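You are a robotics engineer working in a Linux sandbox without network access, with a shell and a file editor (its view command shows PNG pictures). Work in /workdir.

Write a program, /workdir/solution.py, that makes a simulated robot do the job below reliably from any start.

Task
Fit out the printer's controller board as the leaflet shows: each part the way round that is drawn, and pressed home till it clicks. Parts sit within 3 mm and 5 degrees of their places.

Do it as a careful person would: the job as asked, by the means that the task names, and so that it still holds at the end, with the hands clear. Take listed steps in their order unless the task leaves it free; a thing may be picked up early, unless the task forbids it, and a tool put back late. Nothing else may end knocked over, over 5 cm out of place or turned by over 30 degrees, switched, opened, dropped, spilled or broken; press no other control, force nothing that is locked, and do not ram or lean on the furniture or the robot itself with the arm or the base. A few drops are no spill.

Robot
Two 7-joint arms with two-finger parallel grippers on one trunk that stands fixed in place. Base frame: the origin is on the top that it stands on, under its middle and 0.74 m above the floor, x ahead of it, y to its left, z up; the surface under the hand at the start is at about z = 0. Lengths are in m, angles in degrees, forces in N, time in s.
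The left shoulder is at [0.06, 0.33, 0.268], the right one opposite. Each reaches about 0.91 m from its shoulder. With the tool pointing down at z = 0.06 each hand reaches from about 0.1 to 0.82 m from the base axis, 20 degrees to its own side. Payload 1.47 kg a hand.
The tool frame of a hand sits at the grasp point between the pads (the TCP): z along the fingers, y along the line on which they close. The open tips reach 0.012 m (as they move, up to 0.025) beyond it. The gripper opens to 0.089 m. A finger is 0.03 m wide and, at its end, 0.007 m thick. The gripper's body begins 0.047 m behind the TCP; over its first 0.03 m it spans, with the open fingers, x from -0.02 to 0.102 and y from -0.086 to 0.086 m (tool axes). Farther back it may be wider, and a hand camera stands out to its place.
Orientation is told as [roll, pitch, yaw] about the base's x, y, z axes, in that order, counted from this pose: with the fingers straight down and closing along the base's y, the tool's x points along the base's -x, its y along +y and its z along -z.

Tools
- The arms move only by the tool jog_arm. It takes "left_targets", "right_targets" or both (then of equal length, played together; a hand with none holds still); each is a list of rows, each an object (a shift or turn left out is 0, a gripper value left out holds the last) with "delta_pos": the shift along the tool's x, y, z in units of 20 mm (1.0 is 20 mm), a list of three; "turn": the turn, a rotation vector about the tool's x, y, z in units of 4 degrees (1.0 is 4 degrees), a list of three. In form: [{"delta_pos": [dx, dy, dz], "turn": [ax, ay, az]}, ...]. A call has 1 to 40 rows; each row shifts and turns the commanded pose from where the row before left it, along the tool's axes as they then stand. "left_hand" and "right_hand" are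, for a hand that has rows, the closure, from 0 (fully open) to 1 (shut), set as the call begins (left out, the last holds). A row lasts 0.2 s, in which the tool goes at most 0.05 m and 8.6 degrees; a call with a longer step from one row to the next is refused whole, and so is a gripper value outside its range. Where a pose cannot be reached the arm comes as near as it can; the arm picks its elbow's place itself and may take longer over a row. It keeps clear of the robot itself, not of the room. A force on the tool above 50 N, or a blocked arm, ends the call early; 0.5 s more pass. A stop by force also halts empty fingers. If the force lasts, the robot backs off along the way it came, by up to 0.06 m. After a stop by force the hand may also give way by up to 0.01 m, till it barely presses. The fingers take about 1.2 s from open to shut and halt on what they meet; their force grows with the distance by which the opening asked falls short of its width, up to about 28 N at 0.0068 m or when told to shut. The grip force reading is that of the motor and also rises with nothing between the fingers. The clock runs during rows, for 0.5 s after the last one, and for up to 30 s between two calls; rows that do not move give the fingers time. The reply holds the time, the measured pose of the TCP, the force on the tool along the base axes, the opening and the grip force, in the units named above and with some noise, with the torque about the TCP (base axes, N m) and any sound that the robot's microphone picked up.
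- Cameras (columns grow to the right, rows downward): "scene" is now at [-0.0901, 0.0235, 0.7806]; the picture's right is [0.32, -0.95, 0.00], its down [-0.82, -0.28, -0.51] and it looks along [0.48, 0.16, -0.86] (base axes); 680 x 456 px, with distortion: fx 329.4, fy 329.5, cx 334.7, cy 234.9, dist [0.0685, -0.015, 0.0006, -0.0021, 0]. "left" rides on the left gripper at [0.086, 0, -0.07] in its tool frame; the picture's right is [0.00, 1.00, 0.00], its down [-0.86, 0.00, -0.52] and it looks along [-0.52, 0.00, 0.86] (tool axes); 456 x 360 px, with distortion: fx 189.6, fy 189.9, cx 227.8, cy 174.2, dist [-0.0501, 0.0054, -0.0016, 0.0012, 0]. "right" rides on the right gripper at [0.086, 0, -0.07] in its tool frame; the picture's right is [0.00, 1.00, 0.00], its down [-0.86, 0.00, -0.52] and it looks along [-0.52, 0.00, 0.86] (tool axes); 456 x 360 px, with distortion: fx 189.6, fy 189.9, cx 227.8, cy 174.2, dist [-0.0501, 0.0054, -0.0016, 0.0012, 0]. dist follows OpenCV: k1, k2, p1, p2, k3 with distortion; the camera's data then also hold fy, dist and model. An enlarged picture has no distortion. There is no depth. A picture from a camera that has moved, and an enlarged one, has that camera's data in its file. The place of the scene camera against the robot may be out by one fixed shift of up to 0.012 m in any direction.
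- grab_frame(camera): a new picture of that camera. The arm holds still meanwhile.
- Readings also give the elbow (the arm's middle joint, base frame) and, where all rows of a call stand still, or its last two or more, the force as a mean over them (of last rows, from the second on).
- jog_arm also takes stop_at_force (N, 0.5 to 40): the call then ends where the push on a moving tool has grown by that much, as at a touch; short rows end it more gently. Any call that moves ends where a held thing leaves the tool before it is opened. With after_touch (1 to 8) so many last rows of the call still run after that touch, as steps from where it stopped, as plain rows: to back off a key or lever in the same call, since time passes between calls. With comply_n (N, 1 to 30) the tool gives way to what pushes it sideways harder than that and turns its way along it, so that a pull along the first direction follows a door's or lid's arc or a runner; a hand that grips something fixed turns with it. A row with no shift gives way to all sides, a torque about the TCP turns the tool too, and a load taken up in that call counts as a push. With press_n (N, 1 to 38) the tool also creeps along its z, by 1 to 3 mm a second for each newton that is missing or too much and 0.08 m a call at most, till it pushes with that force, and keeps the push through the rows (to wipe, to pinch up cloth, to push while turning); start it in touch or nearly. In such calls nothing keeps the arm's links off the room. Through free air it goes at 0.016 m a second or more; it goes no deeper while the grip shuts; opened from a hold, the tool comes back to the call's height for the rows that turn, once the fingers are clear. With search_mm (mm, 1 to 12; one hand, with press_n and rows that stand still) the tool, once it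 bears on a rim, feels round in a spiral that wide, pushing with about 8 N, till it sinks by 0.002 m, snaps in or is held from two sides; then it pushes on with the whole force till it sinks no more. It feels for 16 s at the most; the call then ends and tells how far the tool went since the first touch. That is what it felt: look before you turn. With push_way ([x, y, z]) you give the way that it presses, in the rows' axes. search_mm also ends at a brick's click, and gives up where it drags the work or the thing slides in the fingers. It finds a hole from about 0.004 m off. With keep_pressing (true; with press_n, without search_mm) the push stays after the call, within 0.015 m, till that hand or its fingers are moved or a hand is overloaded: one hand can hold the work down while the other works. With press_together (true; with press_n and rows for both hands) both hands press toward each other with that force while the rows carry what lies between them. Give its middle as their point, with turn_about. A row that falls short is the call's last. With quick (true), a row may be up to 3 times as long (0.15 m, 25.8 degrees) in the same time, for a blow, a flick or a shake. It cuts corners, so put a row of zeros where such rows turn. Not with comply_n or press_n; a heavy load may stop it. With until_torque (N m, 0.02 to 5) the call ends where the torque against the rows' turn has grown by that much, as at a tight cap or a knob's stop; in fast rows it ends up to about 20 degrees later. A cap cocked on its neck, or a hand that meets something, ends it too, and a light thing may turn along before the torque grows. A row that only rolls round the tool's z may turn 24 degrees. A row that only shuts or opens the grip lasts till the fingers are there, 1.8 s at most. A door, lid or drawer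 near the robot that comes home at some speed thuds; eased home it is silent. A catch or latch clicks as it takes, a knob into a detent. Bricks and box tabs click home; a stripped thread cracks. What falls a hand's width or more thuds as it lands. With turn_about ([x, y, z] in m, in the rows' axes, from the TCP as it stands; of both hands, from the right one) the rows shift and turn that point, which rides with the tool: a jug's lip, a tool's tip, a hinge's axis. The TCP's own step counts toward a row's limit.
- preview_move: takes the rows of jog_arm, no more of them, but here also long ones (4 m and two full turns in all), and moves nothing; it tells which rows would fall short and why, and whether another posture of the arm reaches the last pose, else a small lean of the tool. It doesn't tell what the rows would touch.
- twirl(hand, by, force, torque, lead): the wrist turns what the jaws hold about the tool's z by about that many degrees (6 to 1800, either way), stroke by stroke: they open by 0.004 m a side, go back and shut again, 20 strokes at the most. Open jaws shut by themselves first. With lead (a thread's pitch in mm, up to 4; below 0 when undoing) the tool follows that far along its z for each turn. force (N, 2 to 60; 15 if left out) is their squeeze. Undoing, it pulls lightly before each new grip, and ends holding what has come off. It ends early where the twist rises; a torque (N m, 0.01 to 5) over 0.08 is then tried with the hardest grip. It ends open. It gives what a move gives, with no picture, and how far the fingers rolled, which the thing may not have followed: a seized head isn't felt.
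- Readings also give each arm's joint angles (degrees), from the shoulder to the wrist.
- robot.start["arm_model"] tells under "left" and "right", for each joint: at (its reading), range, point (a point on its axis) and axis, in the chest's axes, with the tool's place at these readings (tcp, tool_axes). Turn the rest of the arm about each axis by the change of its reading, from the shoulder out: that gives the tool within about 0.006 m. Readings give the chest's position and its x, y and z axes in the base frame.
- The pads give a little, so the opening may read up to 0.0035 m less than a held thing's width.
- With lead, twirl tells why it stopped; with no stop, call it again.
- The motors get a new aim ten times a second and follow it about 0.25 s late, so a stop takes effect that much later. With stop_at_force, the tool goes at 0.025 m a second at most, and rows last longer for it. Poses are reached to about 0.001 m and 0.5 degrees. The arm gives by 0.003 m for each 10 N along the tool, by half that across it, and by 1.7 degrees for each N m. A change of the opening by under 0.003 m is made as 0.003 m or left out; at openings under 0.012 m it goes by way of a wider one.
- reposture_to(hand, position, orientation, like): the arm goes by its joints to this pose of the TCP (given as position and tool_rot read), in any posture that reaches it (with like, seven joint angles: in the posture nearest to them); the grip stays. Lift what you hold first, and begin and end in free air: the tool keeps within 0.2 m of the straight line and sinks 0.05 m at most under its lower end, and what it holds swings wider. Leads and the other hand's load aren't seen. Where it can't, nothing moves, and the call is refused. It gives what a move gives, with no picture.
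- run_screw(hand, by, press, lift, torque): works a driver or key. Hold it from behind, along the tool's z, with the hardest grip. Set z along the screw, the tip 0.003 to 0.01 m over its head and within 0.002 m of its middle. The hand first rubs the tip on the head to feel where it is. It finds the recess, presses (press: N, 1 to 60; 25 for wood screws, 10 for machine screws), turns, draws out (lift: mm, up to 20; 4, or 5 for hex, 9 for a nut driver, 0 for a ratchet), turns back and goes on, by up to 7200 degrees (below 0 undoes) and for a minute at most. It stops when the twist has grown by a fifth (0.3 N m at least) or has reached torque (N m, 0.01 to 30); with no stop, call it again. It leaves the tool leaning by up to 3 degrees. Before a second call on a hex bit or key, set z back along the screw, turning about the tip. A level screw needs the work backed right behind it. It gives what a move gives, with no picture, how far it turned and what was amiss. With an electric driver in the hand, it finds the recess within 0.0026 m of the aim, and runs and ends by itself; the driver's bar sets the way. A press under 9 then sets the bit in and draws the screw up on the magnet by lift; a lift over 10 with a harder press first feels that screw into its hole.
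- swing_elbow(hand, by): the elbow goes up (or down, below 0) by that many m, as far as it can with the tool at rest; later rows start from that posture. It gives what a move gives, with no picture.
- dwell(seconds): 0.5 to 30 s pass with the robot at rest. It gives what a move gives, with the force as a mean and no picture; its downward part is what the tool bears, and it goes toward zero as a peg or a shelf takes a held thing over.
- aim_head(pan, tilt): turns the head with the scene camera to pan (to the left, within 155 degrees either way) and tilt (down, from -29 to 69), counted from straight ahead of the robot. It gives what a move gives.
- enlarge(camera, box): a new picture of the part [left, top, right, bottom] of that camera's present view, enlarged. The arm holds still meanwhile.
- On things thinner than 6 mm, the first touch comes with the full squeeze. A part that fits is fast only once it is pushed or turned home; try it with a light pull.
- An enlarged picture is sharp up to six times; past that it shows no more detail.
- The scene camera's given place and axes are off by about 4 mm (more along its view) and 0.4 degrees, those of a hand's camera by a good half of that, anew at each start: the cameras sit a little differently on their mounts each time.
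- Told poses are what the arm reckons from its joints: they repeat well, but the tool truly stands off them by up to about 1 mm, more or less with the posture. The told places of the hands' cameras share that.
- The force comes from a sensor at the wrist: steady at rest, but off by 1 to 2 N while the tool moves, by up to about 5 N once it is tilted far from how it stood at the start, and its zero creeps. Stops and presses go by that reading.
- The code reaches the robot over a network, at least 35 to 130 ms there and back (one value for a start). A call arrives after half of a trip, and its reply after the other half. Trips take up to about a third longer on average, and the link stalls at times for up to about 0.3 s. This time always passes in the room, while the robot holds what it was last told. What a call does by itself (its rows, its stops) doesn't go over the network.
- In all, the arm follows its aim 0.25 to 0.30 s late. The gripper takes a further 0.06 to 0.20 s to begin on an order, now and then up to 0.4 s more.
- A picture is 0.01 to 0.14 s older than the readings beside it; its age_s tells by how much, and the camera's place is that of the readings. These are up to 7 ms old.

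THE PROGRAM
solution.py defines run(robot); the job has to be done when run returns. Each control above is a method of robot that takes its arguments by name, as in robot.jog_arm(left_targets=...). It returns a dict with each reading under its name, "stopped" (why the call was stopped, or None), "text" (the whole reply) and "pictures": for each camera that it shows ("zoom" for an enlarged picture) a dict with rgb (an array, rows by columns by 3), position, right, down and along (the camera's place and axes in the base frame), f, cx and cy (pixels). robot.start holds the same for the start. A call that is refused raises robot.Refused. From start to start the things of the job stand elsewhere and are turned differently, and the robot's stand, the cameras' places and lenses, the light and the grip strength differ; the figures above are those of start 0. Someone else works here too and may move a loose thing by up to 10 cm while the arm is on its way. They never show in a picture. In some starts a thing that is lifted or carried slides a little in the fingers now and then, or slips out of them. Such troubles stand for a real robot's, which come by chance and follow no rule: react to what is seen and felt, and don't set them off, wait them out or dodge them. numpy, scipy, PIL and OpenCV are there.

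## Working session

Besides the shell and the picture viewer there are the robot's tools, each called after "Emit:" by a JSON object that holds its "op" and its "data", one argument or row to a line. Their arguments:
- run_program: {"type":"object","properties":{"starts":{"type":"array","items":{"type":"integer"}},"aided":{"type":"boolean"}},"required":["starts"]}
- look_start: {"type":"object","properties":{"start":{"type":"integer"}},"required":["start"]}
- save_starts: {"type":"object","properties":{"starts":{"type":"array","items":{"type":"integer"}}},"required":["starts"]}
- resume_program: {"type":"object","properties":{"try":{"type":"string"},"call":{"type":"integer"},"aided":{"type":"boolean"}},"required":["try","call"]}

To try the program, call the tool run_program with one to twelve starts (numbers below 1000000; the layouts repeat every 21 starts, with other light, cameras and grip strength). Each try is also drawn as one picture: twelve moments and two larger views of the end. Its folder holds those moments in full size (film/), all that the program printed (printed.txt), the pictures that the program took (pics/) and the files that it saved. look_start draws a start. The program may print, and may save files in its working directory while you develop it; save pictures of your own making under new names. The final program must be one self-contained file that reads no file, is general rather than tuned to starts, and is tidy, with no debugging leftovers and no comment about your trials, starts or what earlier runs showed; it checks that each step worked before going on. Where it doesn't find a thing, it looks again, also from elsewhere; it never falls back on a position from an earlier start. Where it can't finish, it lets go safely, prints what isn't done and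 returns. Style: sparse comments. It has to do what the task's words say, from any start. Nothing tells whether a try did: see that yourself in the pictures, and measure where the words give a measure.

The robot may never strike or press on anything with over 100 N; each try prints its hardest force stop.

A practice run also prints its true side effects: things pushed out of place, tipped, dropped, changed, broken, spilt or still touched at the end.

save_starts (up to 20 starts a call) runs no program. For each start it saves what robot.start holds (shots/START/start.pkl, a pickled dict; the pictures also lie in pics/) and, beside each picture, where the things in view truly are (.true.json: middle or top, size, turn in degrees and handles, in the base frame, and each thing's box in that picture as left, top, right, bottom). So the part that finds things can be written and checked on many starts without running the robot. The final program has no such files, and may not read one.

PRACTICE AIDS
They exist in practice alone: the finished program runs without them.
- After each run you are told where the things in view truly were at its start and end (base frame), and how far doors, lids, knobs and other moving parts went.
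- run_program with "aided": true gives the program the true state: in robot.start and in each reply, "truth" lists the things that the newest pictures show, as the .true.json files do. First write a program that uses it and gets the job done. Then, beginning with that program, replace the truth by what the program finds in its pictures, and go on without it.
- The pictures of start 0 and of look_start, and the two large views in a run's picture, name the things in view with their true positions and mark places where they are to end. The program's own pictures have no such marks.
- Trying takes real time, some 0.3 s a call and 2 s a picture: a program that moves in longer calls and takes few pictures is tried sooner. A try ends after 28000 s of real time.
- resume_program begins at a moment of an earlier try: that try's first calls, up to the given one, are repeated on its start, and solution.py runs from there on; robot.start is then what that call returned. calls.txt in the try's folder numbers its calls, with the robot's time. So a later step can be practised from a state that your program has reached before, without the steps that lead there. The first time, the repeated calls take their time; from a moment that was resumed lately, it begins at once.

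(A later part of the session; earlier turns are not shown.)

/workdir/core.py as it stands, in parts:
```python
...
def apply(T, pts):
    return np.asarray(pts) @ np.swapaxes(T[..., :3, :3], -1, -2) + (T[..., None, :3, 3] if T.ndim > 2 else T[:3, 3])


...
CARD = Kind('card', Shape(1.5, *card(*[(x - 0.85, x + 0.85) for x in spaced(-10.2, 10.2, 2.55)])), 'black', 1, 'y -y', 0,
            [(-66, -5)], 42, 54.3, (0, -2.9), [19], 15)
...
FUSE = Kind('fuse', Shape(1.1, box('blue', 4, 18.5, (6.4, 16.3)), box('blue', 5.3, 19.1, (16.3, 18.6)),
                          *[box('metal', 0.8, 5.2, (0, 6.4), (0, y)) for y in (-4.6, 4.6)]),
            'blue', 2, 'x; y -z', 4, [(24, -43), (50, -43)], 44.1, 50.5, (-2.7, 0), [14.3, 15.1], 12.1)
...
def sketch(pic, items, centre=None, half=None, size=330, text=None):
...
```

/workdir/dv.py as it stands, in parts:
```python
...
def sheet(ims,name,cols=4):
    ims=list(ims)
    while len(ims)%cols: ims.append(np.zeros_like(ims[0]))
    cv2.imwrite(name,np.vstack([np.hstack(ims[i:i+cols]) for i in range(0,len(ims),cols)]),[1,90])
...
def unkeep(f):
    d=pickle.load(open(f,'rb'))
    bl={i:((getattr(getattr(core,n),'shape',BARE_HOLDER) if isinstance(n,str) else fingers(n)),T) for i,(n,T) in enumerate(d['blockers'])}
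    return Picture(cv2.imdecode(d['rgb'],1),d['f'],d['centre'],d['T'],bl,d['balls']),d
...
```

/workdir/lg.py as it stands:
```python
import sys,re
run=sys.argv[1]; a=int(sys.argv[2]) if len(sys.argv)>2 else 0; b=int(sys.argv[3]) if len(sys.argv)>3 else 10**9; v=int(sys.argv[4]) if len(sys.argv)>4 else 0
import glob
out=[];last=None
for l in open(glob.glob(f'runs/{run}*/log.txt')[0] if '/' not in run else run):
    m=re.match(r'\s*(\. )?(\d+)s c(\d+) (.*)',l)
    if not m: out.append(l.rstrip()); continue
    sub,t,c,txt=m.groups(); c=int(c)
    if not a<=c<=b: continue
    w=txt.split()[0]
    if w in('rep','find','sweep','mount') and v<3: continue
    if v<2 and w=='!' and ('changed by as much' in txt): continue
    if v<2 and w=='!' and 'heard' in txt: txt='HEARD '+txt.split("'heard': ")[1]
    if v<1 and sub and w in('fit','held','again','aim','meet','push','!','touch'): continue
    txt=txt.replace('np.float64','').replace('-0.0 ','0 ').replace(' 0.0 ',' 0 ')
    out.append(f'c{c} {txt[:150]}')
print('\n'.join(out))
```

```bash
cd /workdir && for x in 0:750 1:813 2:611 4:636 7:1034 9:623; do s=${x%:*}; c=${x#*:}; echo "== $s"; python lg.py runs/032_start$s/log.txt $((c-14)) $c 3 | grep -vE " (fit|again|find|sweep) " | cut -c1-150 | tail -9; done
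```

```text
== 0
c736 rep l [8.9 -12.8 -41.8 124.7 41.1 90.2 -44.9] off 1.53 [427.5 375.2 314.1]
c737 rep l [20.1 7.7 -28.7 134.0 63.0 82.8 -41.8] off 1.30 [434.1 178.8 173.7]
c740 meet [0 0.8 -0.4 -0.1 -0.1 -0.3]
c742 shut left fuse 5.50 for 5.30 F [26.7] [0.2 0.6 0.2] [-0.2 0.2 -0.1 0.2 0 -0.2]
c745 held fuse stayed 1.14 1.00 slid 1.27 [-0.6 0 0.9 0.2 1.0 -0.0]
c746 rep l [-41.4 -45.3 16.5 164.1 14.0 61.8 -7.8] off 1.67 [279.8 428.9 159.7]
c747 held fuse stayed 1.49 1.00 slid 1.49 [-0.1 -0.1 0.2 -0.1 0.7 0.1]
c749 ! jog_arm stopped in row 5 (left hand): the held thing left the tool; the commanded pose is now the measured one {}
c750 TROUBLE the fuse slipped out of the fingers
== 1
c800 way fuse [370.0 125.0 2.2] right open 30.50 18.50 tilt 0.00
c801 rep r [61.0 21.7 -4.4 105.3 2.0 53.1 100.7] off 1.01 [360.7 134.3 130.7]
c808 shut right fuse 18.50 for 18.50 F [28.0] [0.7 -0.5 0.0] [0.1 -0.1 0 0.1 0.1 0.0]
c810 held fuse stayed 2.37 1.00 slid 2.47 [-1.2 0 1.5 0 -1.9 0.0]
c811 rep r [39.6 17.3 -1.7 112.8 35.0 59.6 -0.1] off 4.24 [395.8 57.5 138.3]
c812 ! reposture_to stopped (right hand): the held thing left the tool; the commanded pose is now the measured one {'heard': 'thud'}
c813 TROUBLE the fuse slipped out of the fingers
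== 2
c599 rep r [42.6 3.3 2.3 74.9 -1.2 100.8 95.7] off 10.93 [396.6 -3.5 457.8]
c600 rep r [64.0 18.9 5.2 109.4 -2.2 51.8 75.1] off 1.56 [254.5 171.0 130.7]
c605 ! jog_arm stopped in row 6 (right hand): the force on the tool changed by as much as was asked; the commanded pose now l {}
c605 touch [-0.4 -0.5 1.0 0 -0.1 0.1] -0.07 [0.2 -0.3 -0.2]
c607 shut right fuse 18.40 for 18.50 F [28.0] [0.4 -0.4 -0.7] [-0.5 -0.6 -0.2 0.1 -0.1 0.1]
c609 held fuse stayed 2.22 1.00 slid 2.22 [-0.1 0 -0.2 0.1 -0.3 -0.0]
c610 ! reposture_to stopped (right hand): the held thing left the tool; the commanded pose is now the measured one {'heard': 'thud'}
c611 TROUBLE the fuse slipped out of the fingers
c611 search fuse [420.0 89.7 0.0] 36
== 4
c624 rep l [24.9 -11.8 -3.0 90.2 0.2 100.2 89.5] off 1.80 [425.1 183.7 465.0]
c625 rep l [20.0 -12.0 0 40.0 0 150.0 89.5] off 4.30 [217.3 272.8 660.3]
c626 rep r [21.1 -4.5 8.4 85.4 -0.6 98.2 -99.9] off 5.68 [439.1 -116.3 449.4]
c627 rep r [22.0 2.6 16.6 131.2 -1.1 46.2 -133.0] off 8.36 [405.7 -54.0 130.6]
c632 ! jog_arm stopped in row 6 (right hand): the force on the tool changed by as much as was asked; the commanded pose now l {}
c632 touch [0.3 0.1 0.9 0 -0.1 -0.1] -0.23 [0.7 0.7 -0.6]
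c634 shut right fuse 19.20 for 19.10 F [27.7] [0.8 0.1 -1.0] [0.5 0.1 -0.6 0 -0.1 -0.1]
c635 ! jog_arm stopped in row 7 (right hand): the held thing left the tool; the commanded pose is now the measured one {}
c636 TROUBLE the fuse slipped out of the fingers
== 7
c1022 way fuse [500.6 239.1 2.2] left open 31.10 19.10 tilt 0.00
c1023 rep l [8.0 3.8 3.7 129.6 -0.3 46.5 -29.1] off 4.12 [500.6 239.1 130.6]
c1028 ! jog_arm stopped in row 6 (left hand): the force on the tool changed by as much as was asked; the commanded pose now li {}
c1028 touch [0.2 0.6 0.9 -0.1 0 -0.1] 0.17 [0.0 0.2 0.5]
c1030 shut left fuse 19.20 for 19.10 F [27.7] [0.1 0.1 -0.2] [0 0.5 0.2 -0.1 0 -0.1]
c1032 held fuse stayed 2.12 1.00 slid 2.12 [-0.4 0 0.1 -0.2 0.2 0.3]
c1032 lay fuse [378.4 58.4 1.5] up [1.0 0 0.1] tool -1.00
c1033 ! reposture_to stopped (left hand): the held thing left the tool; the commanded pose is now the measured one {}
c1034 TROUBLE the fuse slipped out of the fingers
== 9
c610 rep l [20.0 -12.0 0 40.0 0 150.0 -24.3] off 0.40 [217.3 272.8 660.3]
c611 rep r [20.2 -19.3 -2.1 99.8 -1.2 98.5 73.5] off 3.30 [402.7 -225.0 449.3]
c612 rep r [22.7 -26.4 -5.2 159.3 -3.2 47.1 97.5] off 0.71 [342.5 -239.6 130.6]
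c617 ! jog_arm stopped in row 7 (right hand): the force on the tool changed by as much as was asked; the commanded pose now l {}
c617 touch [0.5 0.4 1.0 0 0 0.2] -0.03 [0.0 -0.2 0.3]
c619 shut right fuse 18.30 for 18.50 F [28.1] [-0.1 -0.1 0.3] [0.6 0.3 0.1 0 0 0.2]
c621 held fuse stayed 2.24 1.00 slid 2.24 [-0.8 0 0.4 0.1 0.8 0.2]
c622 ! reposture_to stopped (right hand): the held thing left the tool; the commanded pose is now the measured one {'heard': 'thud'}
c623 TROUBLE the fuse slipped out of the fingers
```

```bash
cd /workdir && python lg.py runs/032_start0/log.txt 750 780 2 | uniq | cut -c1-170 | head; ls runs/032_start0 | grep -E "^k07[5-9]|^v1[5-9]" | tail -12 | tr '\n' ' '; echo; python lg.py runs/032_start11/log.txt 365 700 1 | grep -vE "refused" | uniq | cut -c1-170 | head -70; cat src/h_find.py
```

```text
c750 TROUBLE the fuse slipped out of the fingers
c752 search fuse [281.1 426.4 0.0] 36
c760 again board [1.43] 0.72 [-1.1 0.3 0 0 0 -0.0]
c760 suspects fuse (0.29, [282, 413, 43]) (0.23, [212, 388, 60]) (0.14, [263, 328, 69]) (0.11, [274, 301, 76])
c767 examine fuse 0.41 [284.9 414.4 47.1] up [0.9 0 -0.4] level None buried 0.00 [('blue fuse', [0.284, 0.415, 0.048], 112), ('blue fuse', [0.291, 0.405, 0
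c767 TROUBLE there is no way to take up a fuse
c768 TROUBLE there is no way to take up a fuse
c770 END real 3977
v181_fit_fuse.jpg v182_fit_fuse.jpg v183_fit_fuse.jpg v184_fit_fuse.jpg v185_fit_fuse.jpg v186_fit_fuse.jpg v187_fit_fuse.jpg v188_fit_fuse.jpg v189_fit_fuse.jpg v190_fit_board.jpg v191_examine_0.41.jpg v192_examine_0.41.jpg 
c366 again holder [1.0] 1.00 [-0.6 1.1 1.8 0 0.0 0.0]
c368 fit card 0.94 [-0.9 -2.1 -0.1 -0.7 -1.5 -0.2]
c370 shut left card 2.00 for 2.12 F [23.9] [-0.5 0.3 0.6] [0.1 0.1 -0.1 -0.1 0.1 -0.2]
c372 held card stayed 1.07 1.00 slid 1.06 [-0.4 0 0.6 0.4 -0.6 0.1]
c372 fit card 1.00 [0 0 0 0.1 -0.9 -0.4]
c373 HEARD 'thud'}
c374 TROUBLE the card slipped out of the fingers
c375 search card [415.3 352.2 0.0] 36
c383 again board [1.55] 0.84 [1.1 -0.2 -0.2 -0.1 0 -0.1]
c383 suspects card (0.4, [436, 404, 43]) (0.2, [331, 449, 64]) (0.13, [338, 498, 68]) (0.13, [594, 270, 13])
c390 examine card 0.18 [436.7 403.6 42.5] up [0.0 -1.0 0.0] level 0.04 buried 0.00 [('memory card', [0.437, 0.404, 0.043], 90)]
c396 examine card 0.10 [322.8 451.5 53.5] up [0.3 -1.0 0.0] level None buried 0.01 [('motor driver', [0.317, 0.452, 0.056], 0)]
c402 examine card 0.16 [313.1 474.5 54.0] up [-0.6 -0.3 0.7] level None buried 0.08 [('motor driver', [0.297, 0.472, 0.056], 0)]
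c402 search card [415.3 432.2 0.0] 4
c410 again board [1.16] 0.79 [-0.2 0.1 0 0 0 -0.0]
c410 suspects card (0.21, [339, 483, 68]) (0.16, [393, 368, 66]) (0.14, [288, 137, 26]) (0.13, [436, 403, 42])
c416 examine card 0.11 [340.7 472.6 87.5] up [0.8 0.6 0.0] level None buried 0.00 []
c423 examine card 0.07 [367.1 384.1 57.0] up [0.0 0.1 -1.0] level None buried 0.06 [('motor driver', [0.376, 0.393, 0.056], 0)]
c430 examine card 0.09 [292.1 122.5 17.6] up [0.2 -0.1 1.0] level None buried 0.22 []
c430 search card [335.3 392.2 0.0] 1
c438 again board [1.29] 0.78 [-0.1 0.1 0 0 0 0.0]
c438 suspects card (0.18, [329, 121, 15]) (0.18, [317, 106, 11]) (0.17, [386, 398, 65]) (0.13, [385, 530, 83])
c445 examine card 0.06 [328.9 107.3 17.5] up [-0.8 0.4 -0.5] level None buried 0.00 []
c452 examine card 0.09 [311.5 90.4 13.4] up [-0.9 0.3 -0.1] level None buried 0.00 []
c459 examine card 0.12 [365.0 388.0 50.0] up [0.4 0 0.9] level None buried 0.06 [('motor driver', [0.376, 0.393, 0.056], 0)]
c459 search card [335.3 472.2 0.0] 0
c467 again board [1.73] 0.83 [-0.2 -0.6 -0.2 0 0 0.0]
c467 suspects card (0.17, [436, 384, 81]) (0.17, [306, 490, 78]) (0.14, [436, 403, 43]) (0.14, [301, 471, 51])
c473 examine card 0.18 [448.9 385.3 100.5] up [-0.9 -0.1 -0.3] level None buried 0.00 []
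c479 examine card 0.10 [320.0 474.8 59.2] up [0.2 -0.4 0.9] level None buried 0.01 []
c486 examine card 0.19 [436.8 403.6 42.5] up [0.0 -1.0 0.0] level 0.04 buried 0.00 [('memory card', [0.437, 0.404, 0.043], 90)]
c498 way card [247.6 694.5 1.1] left open 31.00 24.00 tilt 20.00
c501 again card [-0.94, -0.46, -0.46] 1.00 [-4.0 0 62.5 179.8 0 8.1]
c501 TROUBLE the card is not where it was
c501 search card [415.3 352.2 0.0] 36
c509 again board [1.43] 0.83 [-1.5 0 -0.1 0 -0.1 -0.2]
c509 suspects card (0.17, [340, 436, 52]) (0.15, [441, 375, 76]) (0.14, [292, 469, 79]) (0.14, [339, 545, 52])
c516 examine card 0.14 [342.6 434.6 58.1] up [0 -1.0 0.1] level None buried 0.14 [('motor driver', [0.336, 0.432, 0.056], 0)]
c523 examine card 0.10 [435.1 357.4 106.0] up [0.1 0 -1.0] level None buried 0.00 []
c529 examine card 0.09 [287.9 485.1 85.1] up [-0.8 -0.1 -0.6] level None buried 0.01 []
c529 search card [335.3 352.2 0.0] 8
c537 again board [0.78, 0.35, 0.07, 0.31] 0.69 [3.0 0.7 1.5 0 0 0.0]
c537 suspects card (0.22, [366, 537, 62]) (0.16, [375, 377, 75]) (0.16, [289, 74, 11]) (0.14, [337, 605, 18])
c543 examine card 0.09 [351.6 516.4 59.6] up [0.5 -0.2 0.8] level None buried 0.07 []
c550 examine card 0.06 [401.1 384.2 92.3] up [-0.3 -0.4 -0.9] level None buried 0.00 []
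c557 examine card 0.08 [274.8 63.8 15.9] up [0.0 -0.3 1.0] level None buried 0.25 []
c557 search card [415.3 432.2 0.0] 3
c565 again board [1.85] 0.84 [2.0 0.1 0.3 0 0 0.2]
c565 suspects card (0.16, [241, 469, 82]) (0.14, [249, 472, 66]) (0.14, [316, 476, 68]) (0.13, [380, 434, 82])
c571 examine card 0.06 [255.9 475.1 46.3] up [0.5 0 0.9] level None buried 0.01 []
c578 examine card 0.04 [259.4 469.0 32.7] up [0.7 0.1 0.7] level None buried 0.02 []
c584 examine card 0.17 [321.1 475.3 62.8] up [-0.2 -0.3 0.9] level None buried 0.00 []
c584 search card [335.3 432.2 0.0] 0
c592 again board [1.37] 0.85 [0.0 0.5 -0.4 0 0 0.0]
c592 suspects card (0.15, [92, 429, 13]) (0.15, [460, 632, 18]) (0.13, [332, 541, 53]) (0.13, [359, 390, 65])
c592 examine card 0 [92.2 429.8 13.9] up [-1.0 0.1 -0.0] level None buried 0.00 []
c599 examine card 0.00 [467.3 619.9 19.2] up [-0.4 0.1 -0.9] level None buried 0.00 []
c605 examine card 0.03 [352.6 525.8 52.6] up [0.2 -0.6 0.7] level None buried 0.11 []
c619 way card [82.9 -24.7 1.1] left open 31.00 24.00 tilt 40.00
c622 again card [-1.36, -0.72] 0.97 [13.1 0 -23.9 -10.8 0 -179.7]
c622 TROUBLE the card is not where it was
c624 ! jog_arm None {'right hand out of reach, approached as far as the arm can': 'row 1 (row 1: the arm is stretched; short by 0.013 m and 0 degrees)'}
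c624 search card [415.3 352.2 0.0] 36
c632 suspects card (0.24, [322, 381, 64]) (0.16, [196, 482, 12]) (0.11, [651, 494, 15]) (0.1, [656, 500, 9])
c639 examine card 0.04 [337.5 405.6 73.4] up [-0.4 0.3 0.9] level None buried 0.00 []
c646 examine card 0.00 [173.9 463.9 19.6] up [-0.4 -0.1 -0.9] level None buried 0.00 []
c654 examine card 0.00 [631.2 486.4 19.3] up [-0.4 0 -0.9] level None buried 0.00 []
c654 search card [415.3 432.2 0.0] 2
c662 again board [1.72] 0.84 [0.1 -0.1 -0.1 0 0 0.0]
c662 suspects card (0.15, [751, 398, 33]) (0.14, [363, 411, 52]) (0.14, [436, 403, 42]) (0.11, [648, 282, 11])


# ---------------------------------------------------------------- finding things

def missing(rig, kind):
    return kind.count - len(rig.all(kind))


def taken(rig, point, margin):
    """Whether a place on the table lies on or beside a known thing or the robot's feet."""
    if min(norm((point - foot)[:2]) for foot in (*SHOULDER.values(), np.zeros(3))) < 0.058 + margin:
        return True
    for thing in rig.things:
        for T, lo, hi in boxes_of(thing):
            local = apply(inv(T), point)
            if norm(local - np.clip(local, lo, hi)) < margin:
                return True
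    return False


def losses(rig, thing):
    """How often such a thing has been expected at this place in vain."""
    return sum(other.kind is thing.kind and norm((other.middle - thing.middle)[:2]) < 0.015 for other in rig.phantoms)


def spot(rig, pic, at, radius, vague=False):
    """Takes note of the missing things that the picture shows within radius of a place."""
    for kind in (LEAFLET, BOARD, BRIDGE, HOLDER):
        if missing(rig, kind) and (vague or kind is not LEAFLET):
            mark, T, _ = sweep(pic, kind, at, radius)
            note('sweep', kind.name, mark, T[:3, 3] * 1000 if T is not None else '')  #D
            if mark > 0.6:
                thing = Thing(kind, T, vague=vague)
                rig.things.append(thing)
                pic.blockers[thing] = kind.shape, T
                if kind is HOLDER and missing(rig, CARD):
                    rig.things.append(Thing(CARD, T @ CARD_SLOT, thing, vague=True))
    finds = []
    for kind in STEPS:
        if missing(rig, kind) and not kind.large:
            places = [p for p in hints(pic, kind, at, radius)[:150] if p[0] > -0.08 and not taken(rig, p + 0.008 * Z, 0.002)]
            finds += [(*locate(pic, kind, p, 0.012, kind.usual if vague else kind.rests), kind)
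                      for p in places[:50 if kind is PILLAR else missing(rig, kind) + 7]]
    for mark, T, _, kind in sorted(finds, key=lambda find: -find[0]):
        thing = Thing(kind, T, vague=vague)
        if mark > 0.3: note('find', kind.name, mark, thing.middle * 1000, missing(rig, kind), taken(rig, thing.middle, 0.003), v=2)  #D
        mark -= 0.3 * losses(rig, thing)
        if mark > 0.5 and missing(rig, kind) and not taken(rig, thing.middle, 0.003) and (kind is not CARD or likeness(pic, kind, T) > 0.12):
            thing.mark = mark  #D
            rig.things.append(thing)
    for thing in rig.things:
        thing.settle()


def bare_places(rig, pic):
    """Places amid the parts where the picture shows nothing but the table."""
    spots = grid(np.arange(0.1, 0.62, 0.015), np.arange(-0.4, 0.4, 0.015), [0])
    patch = disc_of_shifts(0.025, 0.005)
    spots = spots[pic.shows(spots) & pic.framed(spots, 60)]
    u, v = np.moveaxis(pic.project(spots[:, None] + patch), -1, 0).astype(int)
    tones = np.log(pic.rgb[v.clip(0, pic.size[1] - 1), u.clip(0, pic.size[0] - 1)] + 5.0)
    tone, even = np.median(tones, 1), np.ptp(tones, axis=1).max(1) < 0.3
    amid = np.min([norm(spots - thing.middle) for thing in rig.things if thing.kind is not LEAFLET], 0)
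    table = np.median(tone[even & (amid < 0.1)], 0)
    return spots[even & (amid < 0.2) & (np.ptp(tone - table, axis=1) < 0.12) & (np.abs(tone - table).max(1) < 0.45)]


def work_places(rig):
    """Places on the table where a part might lie."""
    spots = grid(np.arange(0, 0.95, 0.04), np.arange(-0.9, 0.9, 0.04), [0])
    near = np.min([norm(spots - p * (1, 1, 0)) for p in rig.area], 0) < 0.18
    return np.array([p for p in spots[near] if not taken(rig, p + 0.005 * Z, 0.015)])


def survey(rig, pan=10, tilt=56):
    """Looks the table over with the head's camera."""
    for arm in rig.arms:
        arm.park()
    rig.call('aim_head', pan=pan, tilt=tilt)
    pic = rig.overview('scene')
    keep('overview', pic)  #D
    spot(rig, pic, np.array([0.4, 0.05, 0]), 0.65, vague=True)
    if rig.all(BOARD):
        rig.extent = rig.area
        rig.bare, places = bare_places(rig, pic), work_places(rig)
        rig.unseen = places[~np.all([pic.shows(places + 0.015 * way, 10) for way in (X, Y, -X, -Y)], 0)]
    return pic


def vantage(rig, point, distance, yaws=np.arange(0, 360, 30)):
    """Brings a hand to where its camera faces the point from that distance; returns the arm, or None if neither can."""
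    options = []
    for arm in rig.arms:
        space, outward = arm.space(), unit(np.cross(point - SHOULDER[arm.hand], Z))
        for lean, yaw in itertools.product((0, 25), yaws):
            R = Rotation.from_rotvec(lean * outward, degrees=True).as_matrix() @ rot(2, yaw) @ DOWN
            T = pose(R, point - R @ apply(arm.mount, distance * Z))
            steep = -(T @ arm.mount)[2, 2]
            qs = space.stance([T], arm.q, OPEN) if steep > 0.6 and space.hand_room(T, OPEN) > 0.03 else None
            if qs is not None:
                options.append((effort(arm, qs[0]) - 3 * steep + rig.jitter(), arm, qs[0]))
    if not options:
        return None
    _, arm, q = min(options, key=lambda option: option[0])
    arm.travel(q)
    arm.grip(OPEN)
    return arm


def unblocked(rig, pic, kind):
    """The picture as a view of a fallen thing; a large one lies on top of the others."""
    return pic.of(*rig.things) if kind.large else pic


def suspects(rig, pic, kind, at):
    """Where a fallen thing may lie near a place, on the table or on a large thing; the likeliest first."""
    half, view = 0.15 if kind.large else 0.05, unblocked(rig, pic, kind)
    tiles = list(disc_of_shifts(0.3 - half, 2 * half) + at)
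    for thing in rig.things:
        sides = [spaced(lo, hi, 1.4 * half) for lo, hi in zip(thing.shape.lo[:2], thing.shape.hi)]
        tiles += list(apply(thing.T, grid(*sides, LEDGES.get(thing.kind, ()))))
    finds = []
    for tile in (tile for tile in tiles if view.framed(tile, -half / view.pixel(tile))):
        for T in comb(view, kind, tile, half, 2):
            mark, T, seen = refine(view, kind.bulk.rough, T, doubt((3, 3, 0.5), (10, 10, 10)))
            finds.append((likeness(view, kind, T) + 0.1 * mark * seen, Thing(kind, T, level=tile[2])))
    seen, chosen = [thing.middle for thing in rig.all(kind)], []
    for _, thing in sorted(finds, key=lambda find: -find[0]):
        if len(chosen) < 10 and all(norm(np.cross(thing.middle - p, unit(p - view.eye))) > 0.011 for p in seen):
            seen.append(thing.middle)
            thing.T = tumble(view, kind.bulk, [thing.T])[0]
            far = norm((thing.middle - rig.last_seen[kind])[:2]) / 0.4
            chosen.append((likeness(view, kind, thing.T) * 0.6 ** losses(rig, thing) / (1 + far ** 2), thing))
    note('suspects', kind.name, *[(round(float(m), 2), (t.middle * 1000).astype(int).tolist()) for m, t in sorted(chosen, key=lambda find: -find[0])[:4]])  #D
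    return [thing for mark, thing in sorted(chosen, key=lambda find: -find[0]) if mark > 0.03]


def fallen(kind, T):
    """A thing that was measured at T, put flat on the table or the board if it nearly is."""
    thing = Thing(kind, max(T @ flat(0, 0, np.arange(360)), key=lambda T: T[2, 0]) if kind is PILLAR else T, level=None)
    ground = DECK * (thing.middle[2] > DECK and not kind.large)
    rest = thing.flattened(ground)
    if angle(rest, thing.T) < 7 and thing.middle[2] < apply(rest, kind.shape.middle)[2] + 0.004:
        return Thing(kind, rest, level=ground)
    return Thing(kind, shifted(T, max(ground - apply(T, kind.shape.edges[:, :3])[:, 2].min(), 0) * Z * (ground == 0)), level=None)


def buried(rig, thing):
    """The share of a thing's surface that would lie inside other things."""
    pts = apply(thing.T, thing.shape.rough.faces[:, :3])
    inside = np.zeros(len(pts), bool)
    for other in rig.things:
        local = apply(inv(other.T), pts)[:, None]
        inside |= ((local > other.shape.bounds[:, 0] + MM) & (local < other.shape.bounds[:, 1] - MM)).all(2).any(1)
    return inside.mean()


def examine(rig, suspect):
    """Looks at a suspect from two sides; if it is a missing thing, takes note of how it lies."""
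    kind, pics, yaws = suspect.kind, [], np.arange(0, 360, 30)
    for _ in range(2):
        arm = vantage(rig, suspect.middle, 0.19 + kind.shape.radius, yaws)
        if arm:
            pics.append(unblocked(rig, arm.look(suspect.middle, kind.shape.radius + 0.035), kind))
            yaws = heading(arm.T) + np.array([60, 90, 120, -60, -90, -120])
            keep('examine ' + kind.name, pics[-1], T0=suspect.T, level=suspect.level, truth=_D['truth'])  #D
    mark, T = gauge([pics[0], pics[-1]], kind, suspect.middle * (1, 1, 0) + suspect.level * Z) if pics else (0, suspect.T)
    thing = fallen(kind, T)
    note('examine', kind.name, mark, thing.middle * 1000, 'up', thing.T[2, :3], 'level', thing.level, 'buried', buried(rig, thing), [(t['name'], t['centre'], t['tilt']) for t in _D['truth'] if norm(np.array(t['centre']) - thing.middle) < 0.02])  #D
    show('examine %.2f' % mark, [(pic, kind.shape, T) for pic in pics])  #D
    if mark > (0.2 if rig.troubles < Absence.weight else 0.1) and buried(rig, thing) < 0.25:
        rig.things.append(thing)
    else:
        rig.phantoms.append(suspect)


def search(rig, kind):
    """Looks for a missing thing with the hands' cameras: first where the view was blocked or it was lost, then all over."""
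    count, lost = missing(rig, kind), kind in rig.last_seen
    for _ in range(14):
        if not len(rig.unseen):
            survey(rig, *rig.rng.uniform((-10, 48), (30, 64)))
            rig.unseen = work_places(rig)
        if missing(rig, kind) < count:
            return
        crowd = (norm(rig.unseen[:, None] - rig.unseen) < 0.15).sum(1)
        at = rig.unseen[np.argmax(crowd / (0.05 + norm(rig.unseen - rig.last_seen[kind])) if lost else crowd)]
        rig.unseen = rig.unseen[norm(rig.unseen - at) > 0.07]
        note('search', kind.name, at * 1000, len(rig.unseen))  #D
        arm = vantage(rig, at, 0.33)
        if not arm:
            continue
        pic = rig.overview(arm.hand)
        keep('search', pic, at=at, truth=_D['truth'])  #D
        rig.unseen = rig.unseen[~pic.shows(rig.unseen, 20) | (norm(rig.unseen - at) > 0.25)]
        if lost and pic.framed(rig.board.middle, 40):
            follow_up(rig, pic, rig.board, 0.02)
        for suspect in suspects(rig, pic, kind, at)[:3] if lost else ():
            if missing(rig, kind) == count:
                examine(rig, suspect)
        spot(rig, pic, at, 0.3)
    if missing(rig, kind) == count:
        raise Absence(f'no {kind.name} is to be seen')
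```

```bash
cd /workdir && python lg.py runs/032_start11/log.txt 662 720 1 | grep -vE "refused" | uniq | cut -c1-170 | head -20; ls runs/032_start11/k03[89]* runs/032_start0/k076*; cat > t64.py <<'EOF'
from dv import *
ims=[]
for f in sorted(glob.glob('runs/032_start11/k03[89]*examine*'))[:2]+sorted(glob.glob('runs/032_start0/k076*examine*')):
    pic,d=unkeep(f)
    ims.append(sketch(pic,[],apply(d['T0'],(CARD if 'card' in f else FUSE).shape.middle),0.05,450,f[-30:]))
sheet(ims,'tmp/a64.jpg',2)
EOF
OMP_NUM_THREADS=1 python t64.py
```

```text
c662 again board [1.72] 0.84 [0.1 -0.1 -0.1 0 0 0.0]
c662 suspects card (0.15, [751, 398, 33]) (0.14, [363, 411, 52]) (0.14, [436, 403, 42]) (0.11, [648, 282, 11])
c669 examine card 0.04 [769.0 381.4 22.2] up [-0.6 0.2 0.8] level None buried 0.25 []
c676 examine card 0.02 [354.6 410.0 48.6] up [0.1 0.7 -0.7] level None buried 0.30 [('motor driver', [0.356, 0.412, 0.057], 0)]
c684 examine card 0.25 [436.5 403.7 42.5] up [0.0 -1.0 0.0] level 0.04 buried 0.00 [('memory card', [0.437, 0.404, 0.043], 90)]
c684 drag card [436.5 403.7 42.5] [-12.9 21.5 0 0.0 0 30.0]
c688 again board [1.24] 0.75 [-0.6 -0.4 -0.4 0 0 0.1]
c688 fit board 0.79 [0.2 -0.1 0 0.0 0 0.0]
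c689 again card [0.61, 0.6, 0.6] 0.99 [-0.7 -0.4 -0.1 0 0.1 -0.0]
c691 on [-0.2 0.5 -0.6 0.1 0 -0.0] [0.0 0.3 0.0]
c692 dragged [0.5 -1.1 -0.1 0.1 -0.1 -0.1] [0.0 0.4 6.0]
c693 drag card [425.1 385.4 42.5] [-14.7 8.5 0 0.0 0 -30.0]
c696 again board [1.04] 0.51 [0.4 1.2 -0.6 -0.1 0 -0.1]
c696 fit board 0.75 [-0.2 -0.3 -0.1 0 0 0.0]
c697 again card [1.31, 1.34] 0.98 [-0.3 -0.3 -4.1 -0.1 -4.4 0.0]
c697 TROUBLE there is no way to take up a card
c699 ! jog_arm None {'right hand out of reach, approached as far as the arm can': 'row 1 (row 1: the arm is stretched; short by 0.02 m and 0 degrees)'}
c699 TROUBLE there is no way to take up a card
c700 ! jog_arm None {'right hand out of reach, approached as far as the arm can': 'row 1 (row 1: the arm is stretched; short by 0.02 m and 0 degrees)'}
c700 TROUBLE there is no way to take up a card
runs/032_start0/k0760_search.pkl
runs/032_start0/k0763_examine_fuse.pkl
runs/032_start0/k0767_examine_fuse.pkl
runs/032_start11/k0383_search.pkl
runs/032_start11/k0386_examine_card.pkl
runs/032_start11/k0390_examine_card.pkl
runs/032_start11/k0393_examine_card.pkl
runs/032_start11/k0396_examine_card.pkl
runs/032_start11/k0399_examine_card.pkl
```

View /workdir/tmp/a64.jpg

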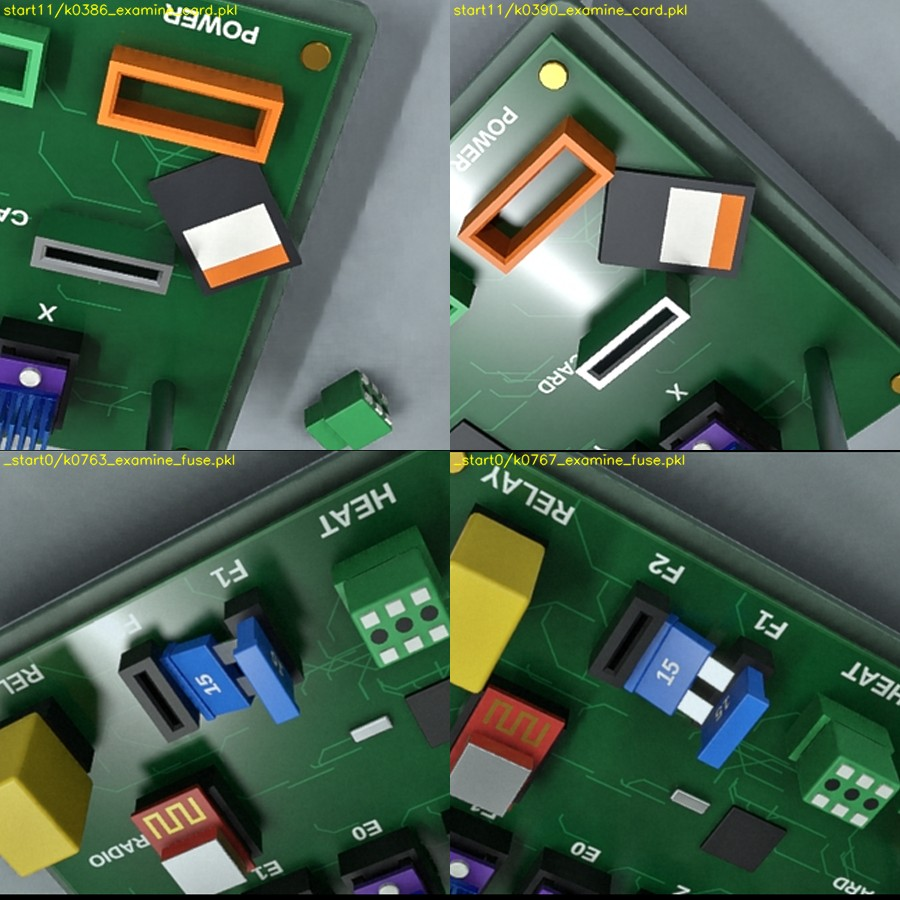

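```bash
cd /workdir && grep -h " examine " runs/032_start{0,1,2,3,4,6,7,8,9,12,13}/log.txt | sed -e 's/^[0-9]*s //' | cut -c1-165; python lg.py runs/032_start7/log.txt 1034 1110 0 | grep -v refused | uniq | cut -c1-150 | head -20; cat x12.py
```

```text
c189 examine driver 0.33 [355.7 113.7 7.5] up [1.0 0.0 -0.1] level 0.00 buried 0.00 [('motor driver', [0.356, 0.114, 0.008], 93)]
c229 examine driver 0.26 [619.7 203.7 9.4] up [0.1 0.9 -0.4] level None buried 0.00 [('motor driver', [0.621, 0.205, 0.008], 119)]
c767 examine fuse 0.41 [284.9 414.4 47.1] up [0.9 0.0 -0.4] level None buried 0.00 [('blue fuse', [0.284, 0.415, 0.048], 112), ('blue fuse', [0.291, 0.405, 0.054], 2
c254 examine driver 0.36 [895.2 93.9 7.5] up [-1.0 0.0 -0.1] level 0.00 buried 0.00 [('motor driver', [0.894, 0.093, 0.008], 93)]
c348 examine radio 0.02 [510.2 141.0 60.2] up [-1.0 0.0 0.0] level None buried 0.07 []
c355 examine radio 0.03 [408.7 -16.0 9.5] up [0.2 0.1 1.0] level None buried 0.26 []
c362 examine radio 0.02 [557.8 143.0 43.8] up [1.0 -0.1 0.2] level None buried 0.21 [('motor driver', [0.554, 0.135, 0.056], 0)]
c380 examine radio 0.01 [760.1 20.6 13.9] up [0.0 -1.0 0.1] level None buried 0.00 [('wide terminal', [0.755, 0.035, 0.007], 90)]
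c387 examine radio 0.02 [529.0 13.1 44.6] up [0.3 0.3 0.9] level None buried 0.48 []
c393 examine radio 0.02 [487.6 17.7 39.1] up [1.0 0.1 0.2] level None buried 0.18 []
c411 examine radio 0.36 [420.1 -137.0 7.6] up [0.0 0.0 -1.0] level 0.00 buried 0.00 [('radio module', [0.42, -0.137, 0.008], 180)]
c829 examine fuse 0.33 [333.3 10.4 2.2] up [1.0 0.0 0.1] level 0.00 buried 0.00 [('blue fuse', [0.333, 0.011, 0.002], 86)]
c857 examine fuse 0.39 [386.1 14.9 2.2] up [1.0 0.0 0.1] level 0.00 buried 0.00 [('blue fuse', [0.385, 0.015, 0.002], 86)]
c1004 examine fan bridge 0.40 [882.6 -125.0 8.9] up [0.0 0.0 1.0] level 0.00 buried 0.00 []
c1034 examine fan bridge 0.26 [881.7 -121.8 8.9] up [0.0 -0.0 -1.0] level 0.00 buried 0.00 []
c1059 examine fan bridge 0.41 [878.9 -124.7 8.9] up [0.0 0.0 1.0] level 0.00 buried 0.00 []
c1091 examine fan bridge 0.41 [879.5 -133.8 8.9] up [0.0 0.0 1.0] level 0.00 buried 0.00 []
c225 examine driver 0.13 [609.6 -122.9 13.6] up [-0.0 0.3 1.0] level None buried 0.03 [('blue fuse', [0.609, -0.122, 0.002], 86)]
c235 examine driver 0.31 [540.5 -78.8 7.5] up [1.0 0.0 -0.1] level 0.00 buried 0.00 [('motor driver', [0.54, -0.079, 0.008], 93)]
c626 examine fuse 0.39 [381.4 112.7 2.2] up [1.0 0.0 0.1] level 0.00 buried 0.00 [('blue fuse', [0.382, 0.113, 0.002], 86)]
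c752 examine fan bridge 0.40 [849.4 39.9 8.9] up [0.0 0.0 1.0] level 0.00 buried 0.00 []
c807 examine fan bridge 0.42 [846.1 41.4 8.9] up [0.0 0.0 1.0] level 0.00 buried 0.00 []
c868 examine fan bridge 0.43 [846.9 37.9 8.9] up [0.0 0.0 1.0] level 0.00 buried 0.00 []
c918 examine fan bridge 0.44 [845.7 41.7 8.9] up [0.0 0.0 1.0] level 0.00 buried 0.00 []
c739 examine fan bridge 0.47 [420.5 191.7 8.9] up [0.0 -0.0 -1.0] level 0.00 buried 0.00 []
c250 examine driver 0.35 [676.5 401.4 7.5] up [1.0 0.0 -0.1] level 0.00 buried 0.00 [('motor driver', [0.676, 0.401, 0.008], 93)]
c654 examine fuse 0.35 [443.5 3.0 2.2] up [1.0 0.0 0.1] level 0.00 buried 0.00 [('blue fuse', [0.444, 0.003, 0.002], 86)]
c423 examine card 0.11 [391.6 208.9 57.3] up [-0.6 0.8 0.0] level None buried 0.15 [('motor driver', [0.39, 0.217, 0.056], 0)]
c430 examine card 0.16 [432.1 235.9 71.4] up [0.5 0.0 -0.9] level None buried 0.00 []
c437 examine card 0.13 [412.1 229.0 63.1] up [-0.1 1.0 0.2] level None buried 0.15 [('motor driver', [0.41, 0.237, 0.056], 0)]
c452 examine card 0.17 [354.7 144.1 14.9] up [-0.9 -0.4 -0.3] level None buried 0.33 []
c458 examine card 0.04 [290.5 219.2 50.3] up [-0.8 -0.4 -0.3] level None buried 0.00 []
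c465 examine card 0.38 [406.5 289.6 59.2] up [-0.8 0.0 0.6] level None buried 0.23 [('memory card', [0.407, 0.29, 0.061], 50)]
c534 examine card 0.10 [414.6 288.8 58.1] up [-0.4 0.7 0.5] level None buried 0.02 [('memory card', [0.413, 0.29, 0.068], 20)]
c541 examine card 0.16 [273.8 183.2 48.0] up [1.0 -0.1 0.1] level None buried 0.00 []
c548 examine card 0.06 [694.4 272.3 40.4] up [1.0 -0.3 -0.1] level None buried 0.00 []
c563 examine card 0.01 [317.0 151.0 12.6] up [0.2 -0.8 -0.6] level None buried 0.73 []
c570 examine card 0.14 [348.8 137.1 27.4] up [0.9 -0.1 0.5] level None buried 0.11 []
c578 examine card 0.14 [275.5 18.0 18.7] up [0.3 -0.0 -1.0] level None buried 0.00 []
c593 examine card 0.13 [690.3 289.8 18.6] up [-0.3 -0.1 -1.0] level None buried 0.21 []
c600 examine card 0.05 [366.3 192.6 50.5] up [-0.0 -1.0 0.3] level None buried 0.17 [('motor driver', [0.37, 0.197, 0.056], 0)]
c607 examine card 0.05 [303.7 242.2 45.8] up [0.2 1.0 -0.1] level None buried 0.16 []
c624 examine card 0.00 [457.4 472.8 19.9] up [0.5 0.0 0.9] level None buried 0.00 []
c630 examine card 0.24 [415.5 286.1 80.3] up [0.4 0.5 0.8] level None buried 0.00 [('memory card', [0.413, 0.29, 0.068], 20)]
c869 examine wide terminal 0.35 [323.9 -29.3 6.8] up [0.0 1.0 0.0] level 0.00 buried 0.00 [('wide terminal', [0.325, -0.029, 0.007], 90)]
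c1053 examine fuse 0.34 [387.5 155.5 2.2] up [1.0 0.0 0.1] level 0.00 buried 0.00 [('blue fuse', [0.388, 0.154, 0.002], 86)]
c611 examine fuse 0.36 [196.8 279.3 2.2] up [1.0 0.0 0.1] level 0.00 buried 0.00 [('blue fuse', [0.196, 0.279, 0.002], 86)]
c679 examine fuse 0.38 [196.8 278.8 2.2] up [1.0 0.0 0.1] level 0.00 buried 0.00 [('blue fuse', [0.196, 0.279, 0.002], 86)]
c729 examine fuse 0.37 [196.9 278.7 2.2] up [1.0 0.0 0.1] level 0.00 buried 0.00 [('blue fuse', [0.196, 0.279, 0.002], 86)]
c778 examine fuse 0.36 [196.6 279.2 2.2] up [1.0 0.0 0.1] level 0.00 buried 0.00 [('blue fuse', [0.196, 0.279, 0.002], 86)]
c639 examine fuse 0.34 [397.2 -103.2 2.2] up [1.0 0.0 0.1] level 0.00 buried 0.00 [('blue fuse', [0.397, -0.103, 0.002], 86)]
c697 examine fuse 0.40 [270.7 -45.5 2.2] up [1.0 0.0 0.1] level 0.00 buried 0.00 [('blue fuse', [0.271, -0.046, 0.002], 86)]
c873 examine pillar 0.07 [-121.2 262.9 14.2] up [0.9 -0.2 -0.4] level None buried 0.00 []
c932 examine pillar 0.47 [148.4 -431.0 18.0] up [0.0 0.0 1.0] level 0.00 buried 0.00 [('pillar', [0.148, -0.43, 0.018], 0)]
c1006 examine fan bridge 0.45 [181.1 -140.9 65.6] up [-0.1 0.9 -0.5] level None buried 0.00 []
c1043 examine fan bridge 0.49 [294.2 50.5 20.9] up [0.0 1.0 0.0] level 0.00 buried 0.00 []
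c303 examine driver 0.32 [453.1 247.9 7.5] up [1.0 0.0 -0.1] level 0.00 buried 0.00 [('motor driver', [0.454, 0.248, 0.008], 93)]
c322 examine driver 0.33 [590.1 308.8 7.5] up [1.0 0.0 -0.1] level 0.00 buried 0.00 [('motor driver', [0.59, 0.308, 0.008], 93)]
c413 examine radio 0.36 [305.2 148.4 7.6] up [0.0 0.0 -1.0] level 0.00 buried 0.00 [('radio module', [0.305, 0.149, 0.008], 180)]
c1034 TROUBLE the fuse slipped out of the fingers
c1035 search fuse [480.6 190.5 0.0] 36
c1043 suspects fuse (0.27, [390, 152, 2]) (0.09, [392, 147, 7]) (0.08, [415, 236, 70]) (0.08, [434, 255, 69])
c1053 examine fuse 0.34 [387.5 155.5 2.2] up [1.0 0 0.1] level 0.00 buried 0.00 [('blue fuse', [0.388, 0.154, 0.002], 86)]
c1053 TROUBLE there is no way to take up a fuse
c1054 TROUBLE there is no way to take up a fuse
c1055 TROUBLE there is no way to take up a fuse
c1055 drag fuse [387.5 155.5 2.2] [8.2 6.7 0 0.0 0 -15.0]
c1063 on [0.6 -0.5 0.1 0.3 0 0.2] [0.0 0.3 0.4]
c1064 dragged [0.1 0 0.4 0 0.0 0.2] [0.1 1.6 5.1]
c1065 way fuse [389.8 141.1 2.2] left open 31.10 19.10 tilt 0.00
c1067 way fuse [387.4 145.1 2.2] left open 31.10 19.10 tilt 0.00
c1075 shut left fuse 19.20 for 19.10 F [27.4] [0.2 0.2 -0.2] [0.4 0 0.1 -0.1 -0.2 -0.2]
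c1077 lay fuse [333.4 41.6 1.5] up [1.0 0 0.1] tool -1.00
c1083 way fuse [340.0 35.0 2.2] right open 30.50 18.50 tilt 0.00
c1094 shut right fuse 18.50 for 18.50 F [27.9] [-0.1 0.4 1.6] [0.4 -0.2 -0.2 -0.1 0.1 0.1]
c1105 shut left fuse 5.60 for 5.30 F [26.6] [1.7 -1.4 3.9] [0.3 -0.1 0.3 0.2 0 -0.0]


_advance, _dropped = advance, set()
def advance(rig, plan):
    arm = next((a for a in rig.arms if a.load), None)
    if not arm or plan.kind in _dropped or arm.load.astray:
        return _advance(rig, plan)
    _dropped.add(plan.kind)
    rng, thing = rig.rng, arm.load
    for _ in range(200):
        p = apply(rig.board.T, (rng.uniform(-0.09, 0.09), rng.uniform(-0.05, 0.05), rng.uniform(0.125, 0.2)))
        lean = rng.normal(0, 20, 3) * (1, 1, 0)
        R = Rotation.from_rotvec(lean, degrees=True).as_matrix() @ rot(2, rng.uniform(0, 360)) @ DOWN
        if plan.kind.large:
            p = p + (*rng.uniform(-0.1, 0.1, 2), 0.03)
            R = R @ rot(0, rng.choice((-1, 1)) * rng.uniform(60, 120))
        way = rot(2, rng.uniform(0, 360))[:, 0] * rng.uniform(0, 0.03)
        path = [pose(R, p - way), pose(R, p + way)]
        space = arm.space()
        qs = space.stance(path, arm.q, 0.03) if space.room(place(np.array(path), arm.balls())).min() > 0.025 else None
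        if qs is not None: break
    else:
        return
    arm.travel(qs[0])
    trouble = rig.lose(thing, 'was dropped for the test')
    arm.move(path[1], step=0.015, width=min(arm.width + 0.04, OPEN))
    arm.jog(still=8)
    raise trouble


def run(robot):
    import traceback
    rig = Rig(robot)
    rng = rig.rng = np.random.default_rng(int(abs(robot.start['left_position'][0]) * 1e5) + 1)
    kinds = [CARD if rng.random() < 0.6 else RADIO, rng.choice([DRIVER, NARROW, WIDE, RELAY, PILLAR]), FUSE, BRIDGE]
    try:
        get_ready(rig)
        for kind in (kind for kind in STEPS if kind in kinds):
            try: fill(rig, kind, kind.seats[0])
            except Trouble as e:
                note('GIVEUP', e); finish(rig)
        finish(rig)
    except Exception:
        note('CRASH', traceback.format_exc())
    note('END real', int(time.time() - _D['t0']))
```

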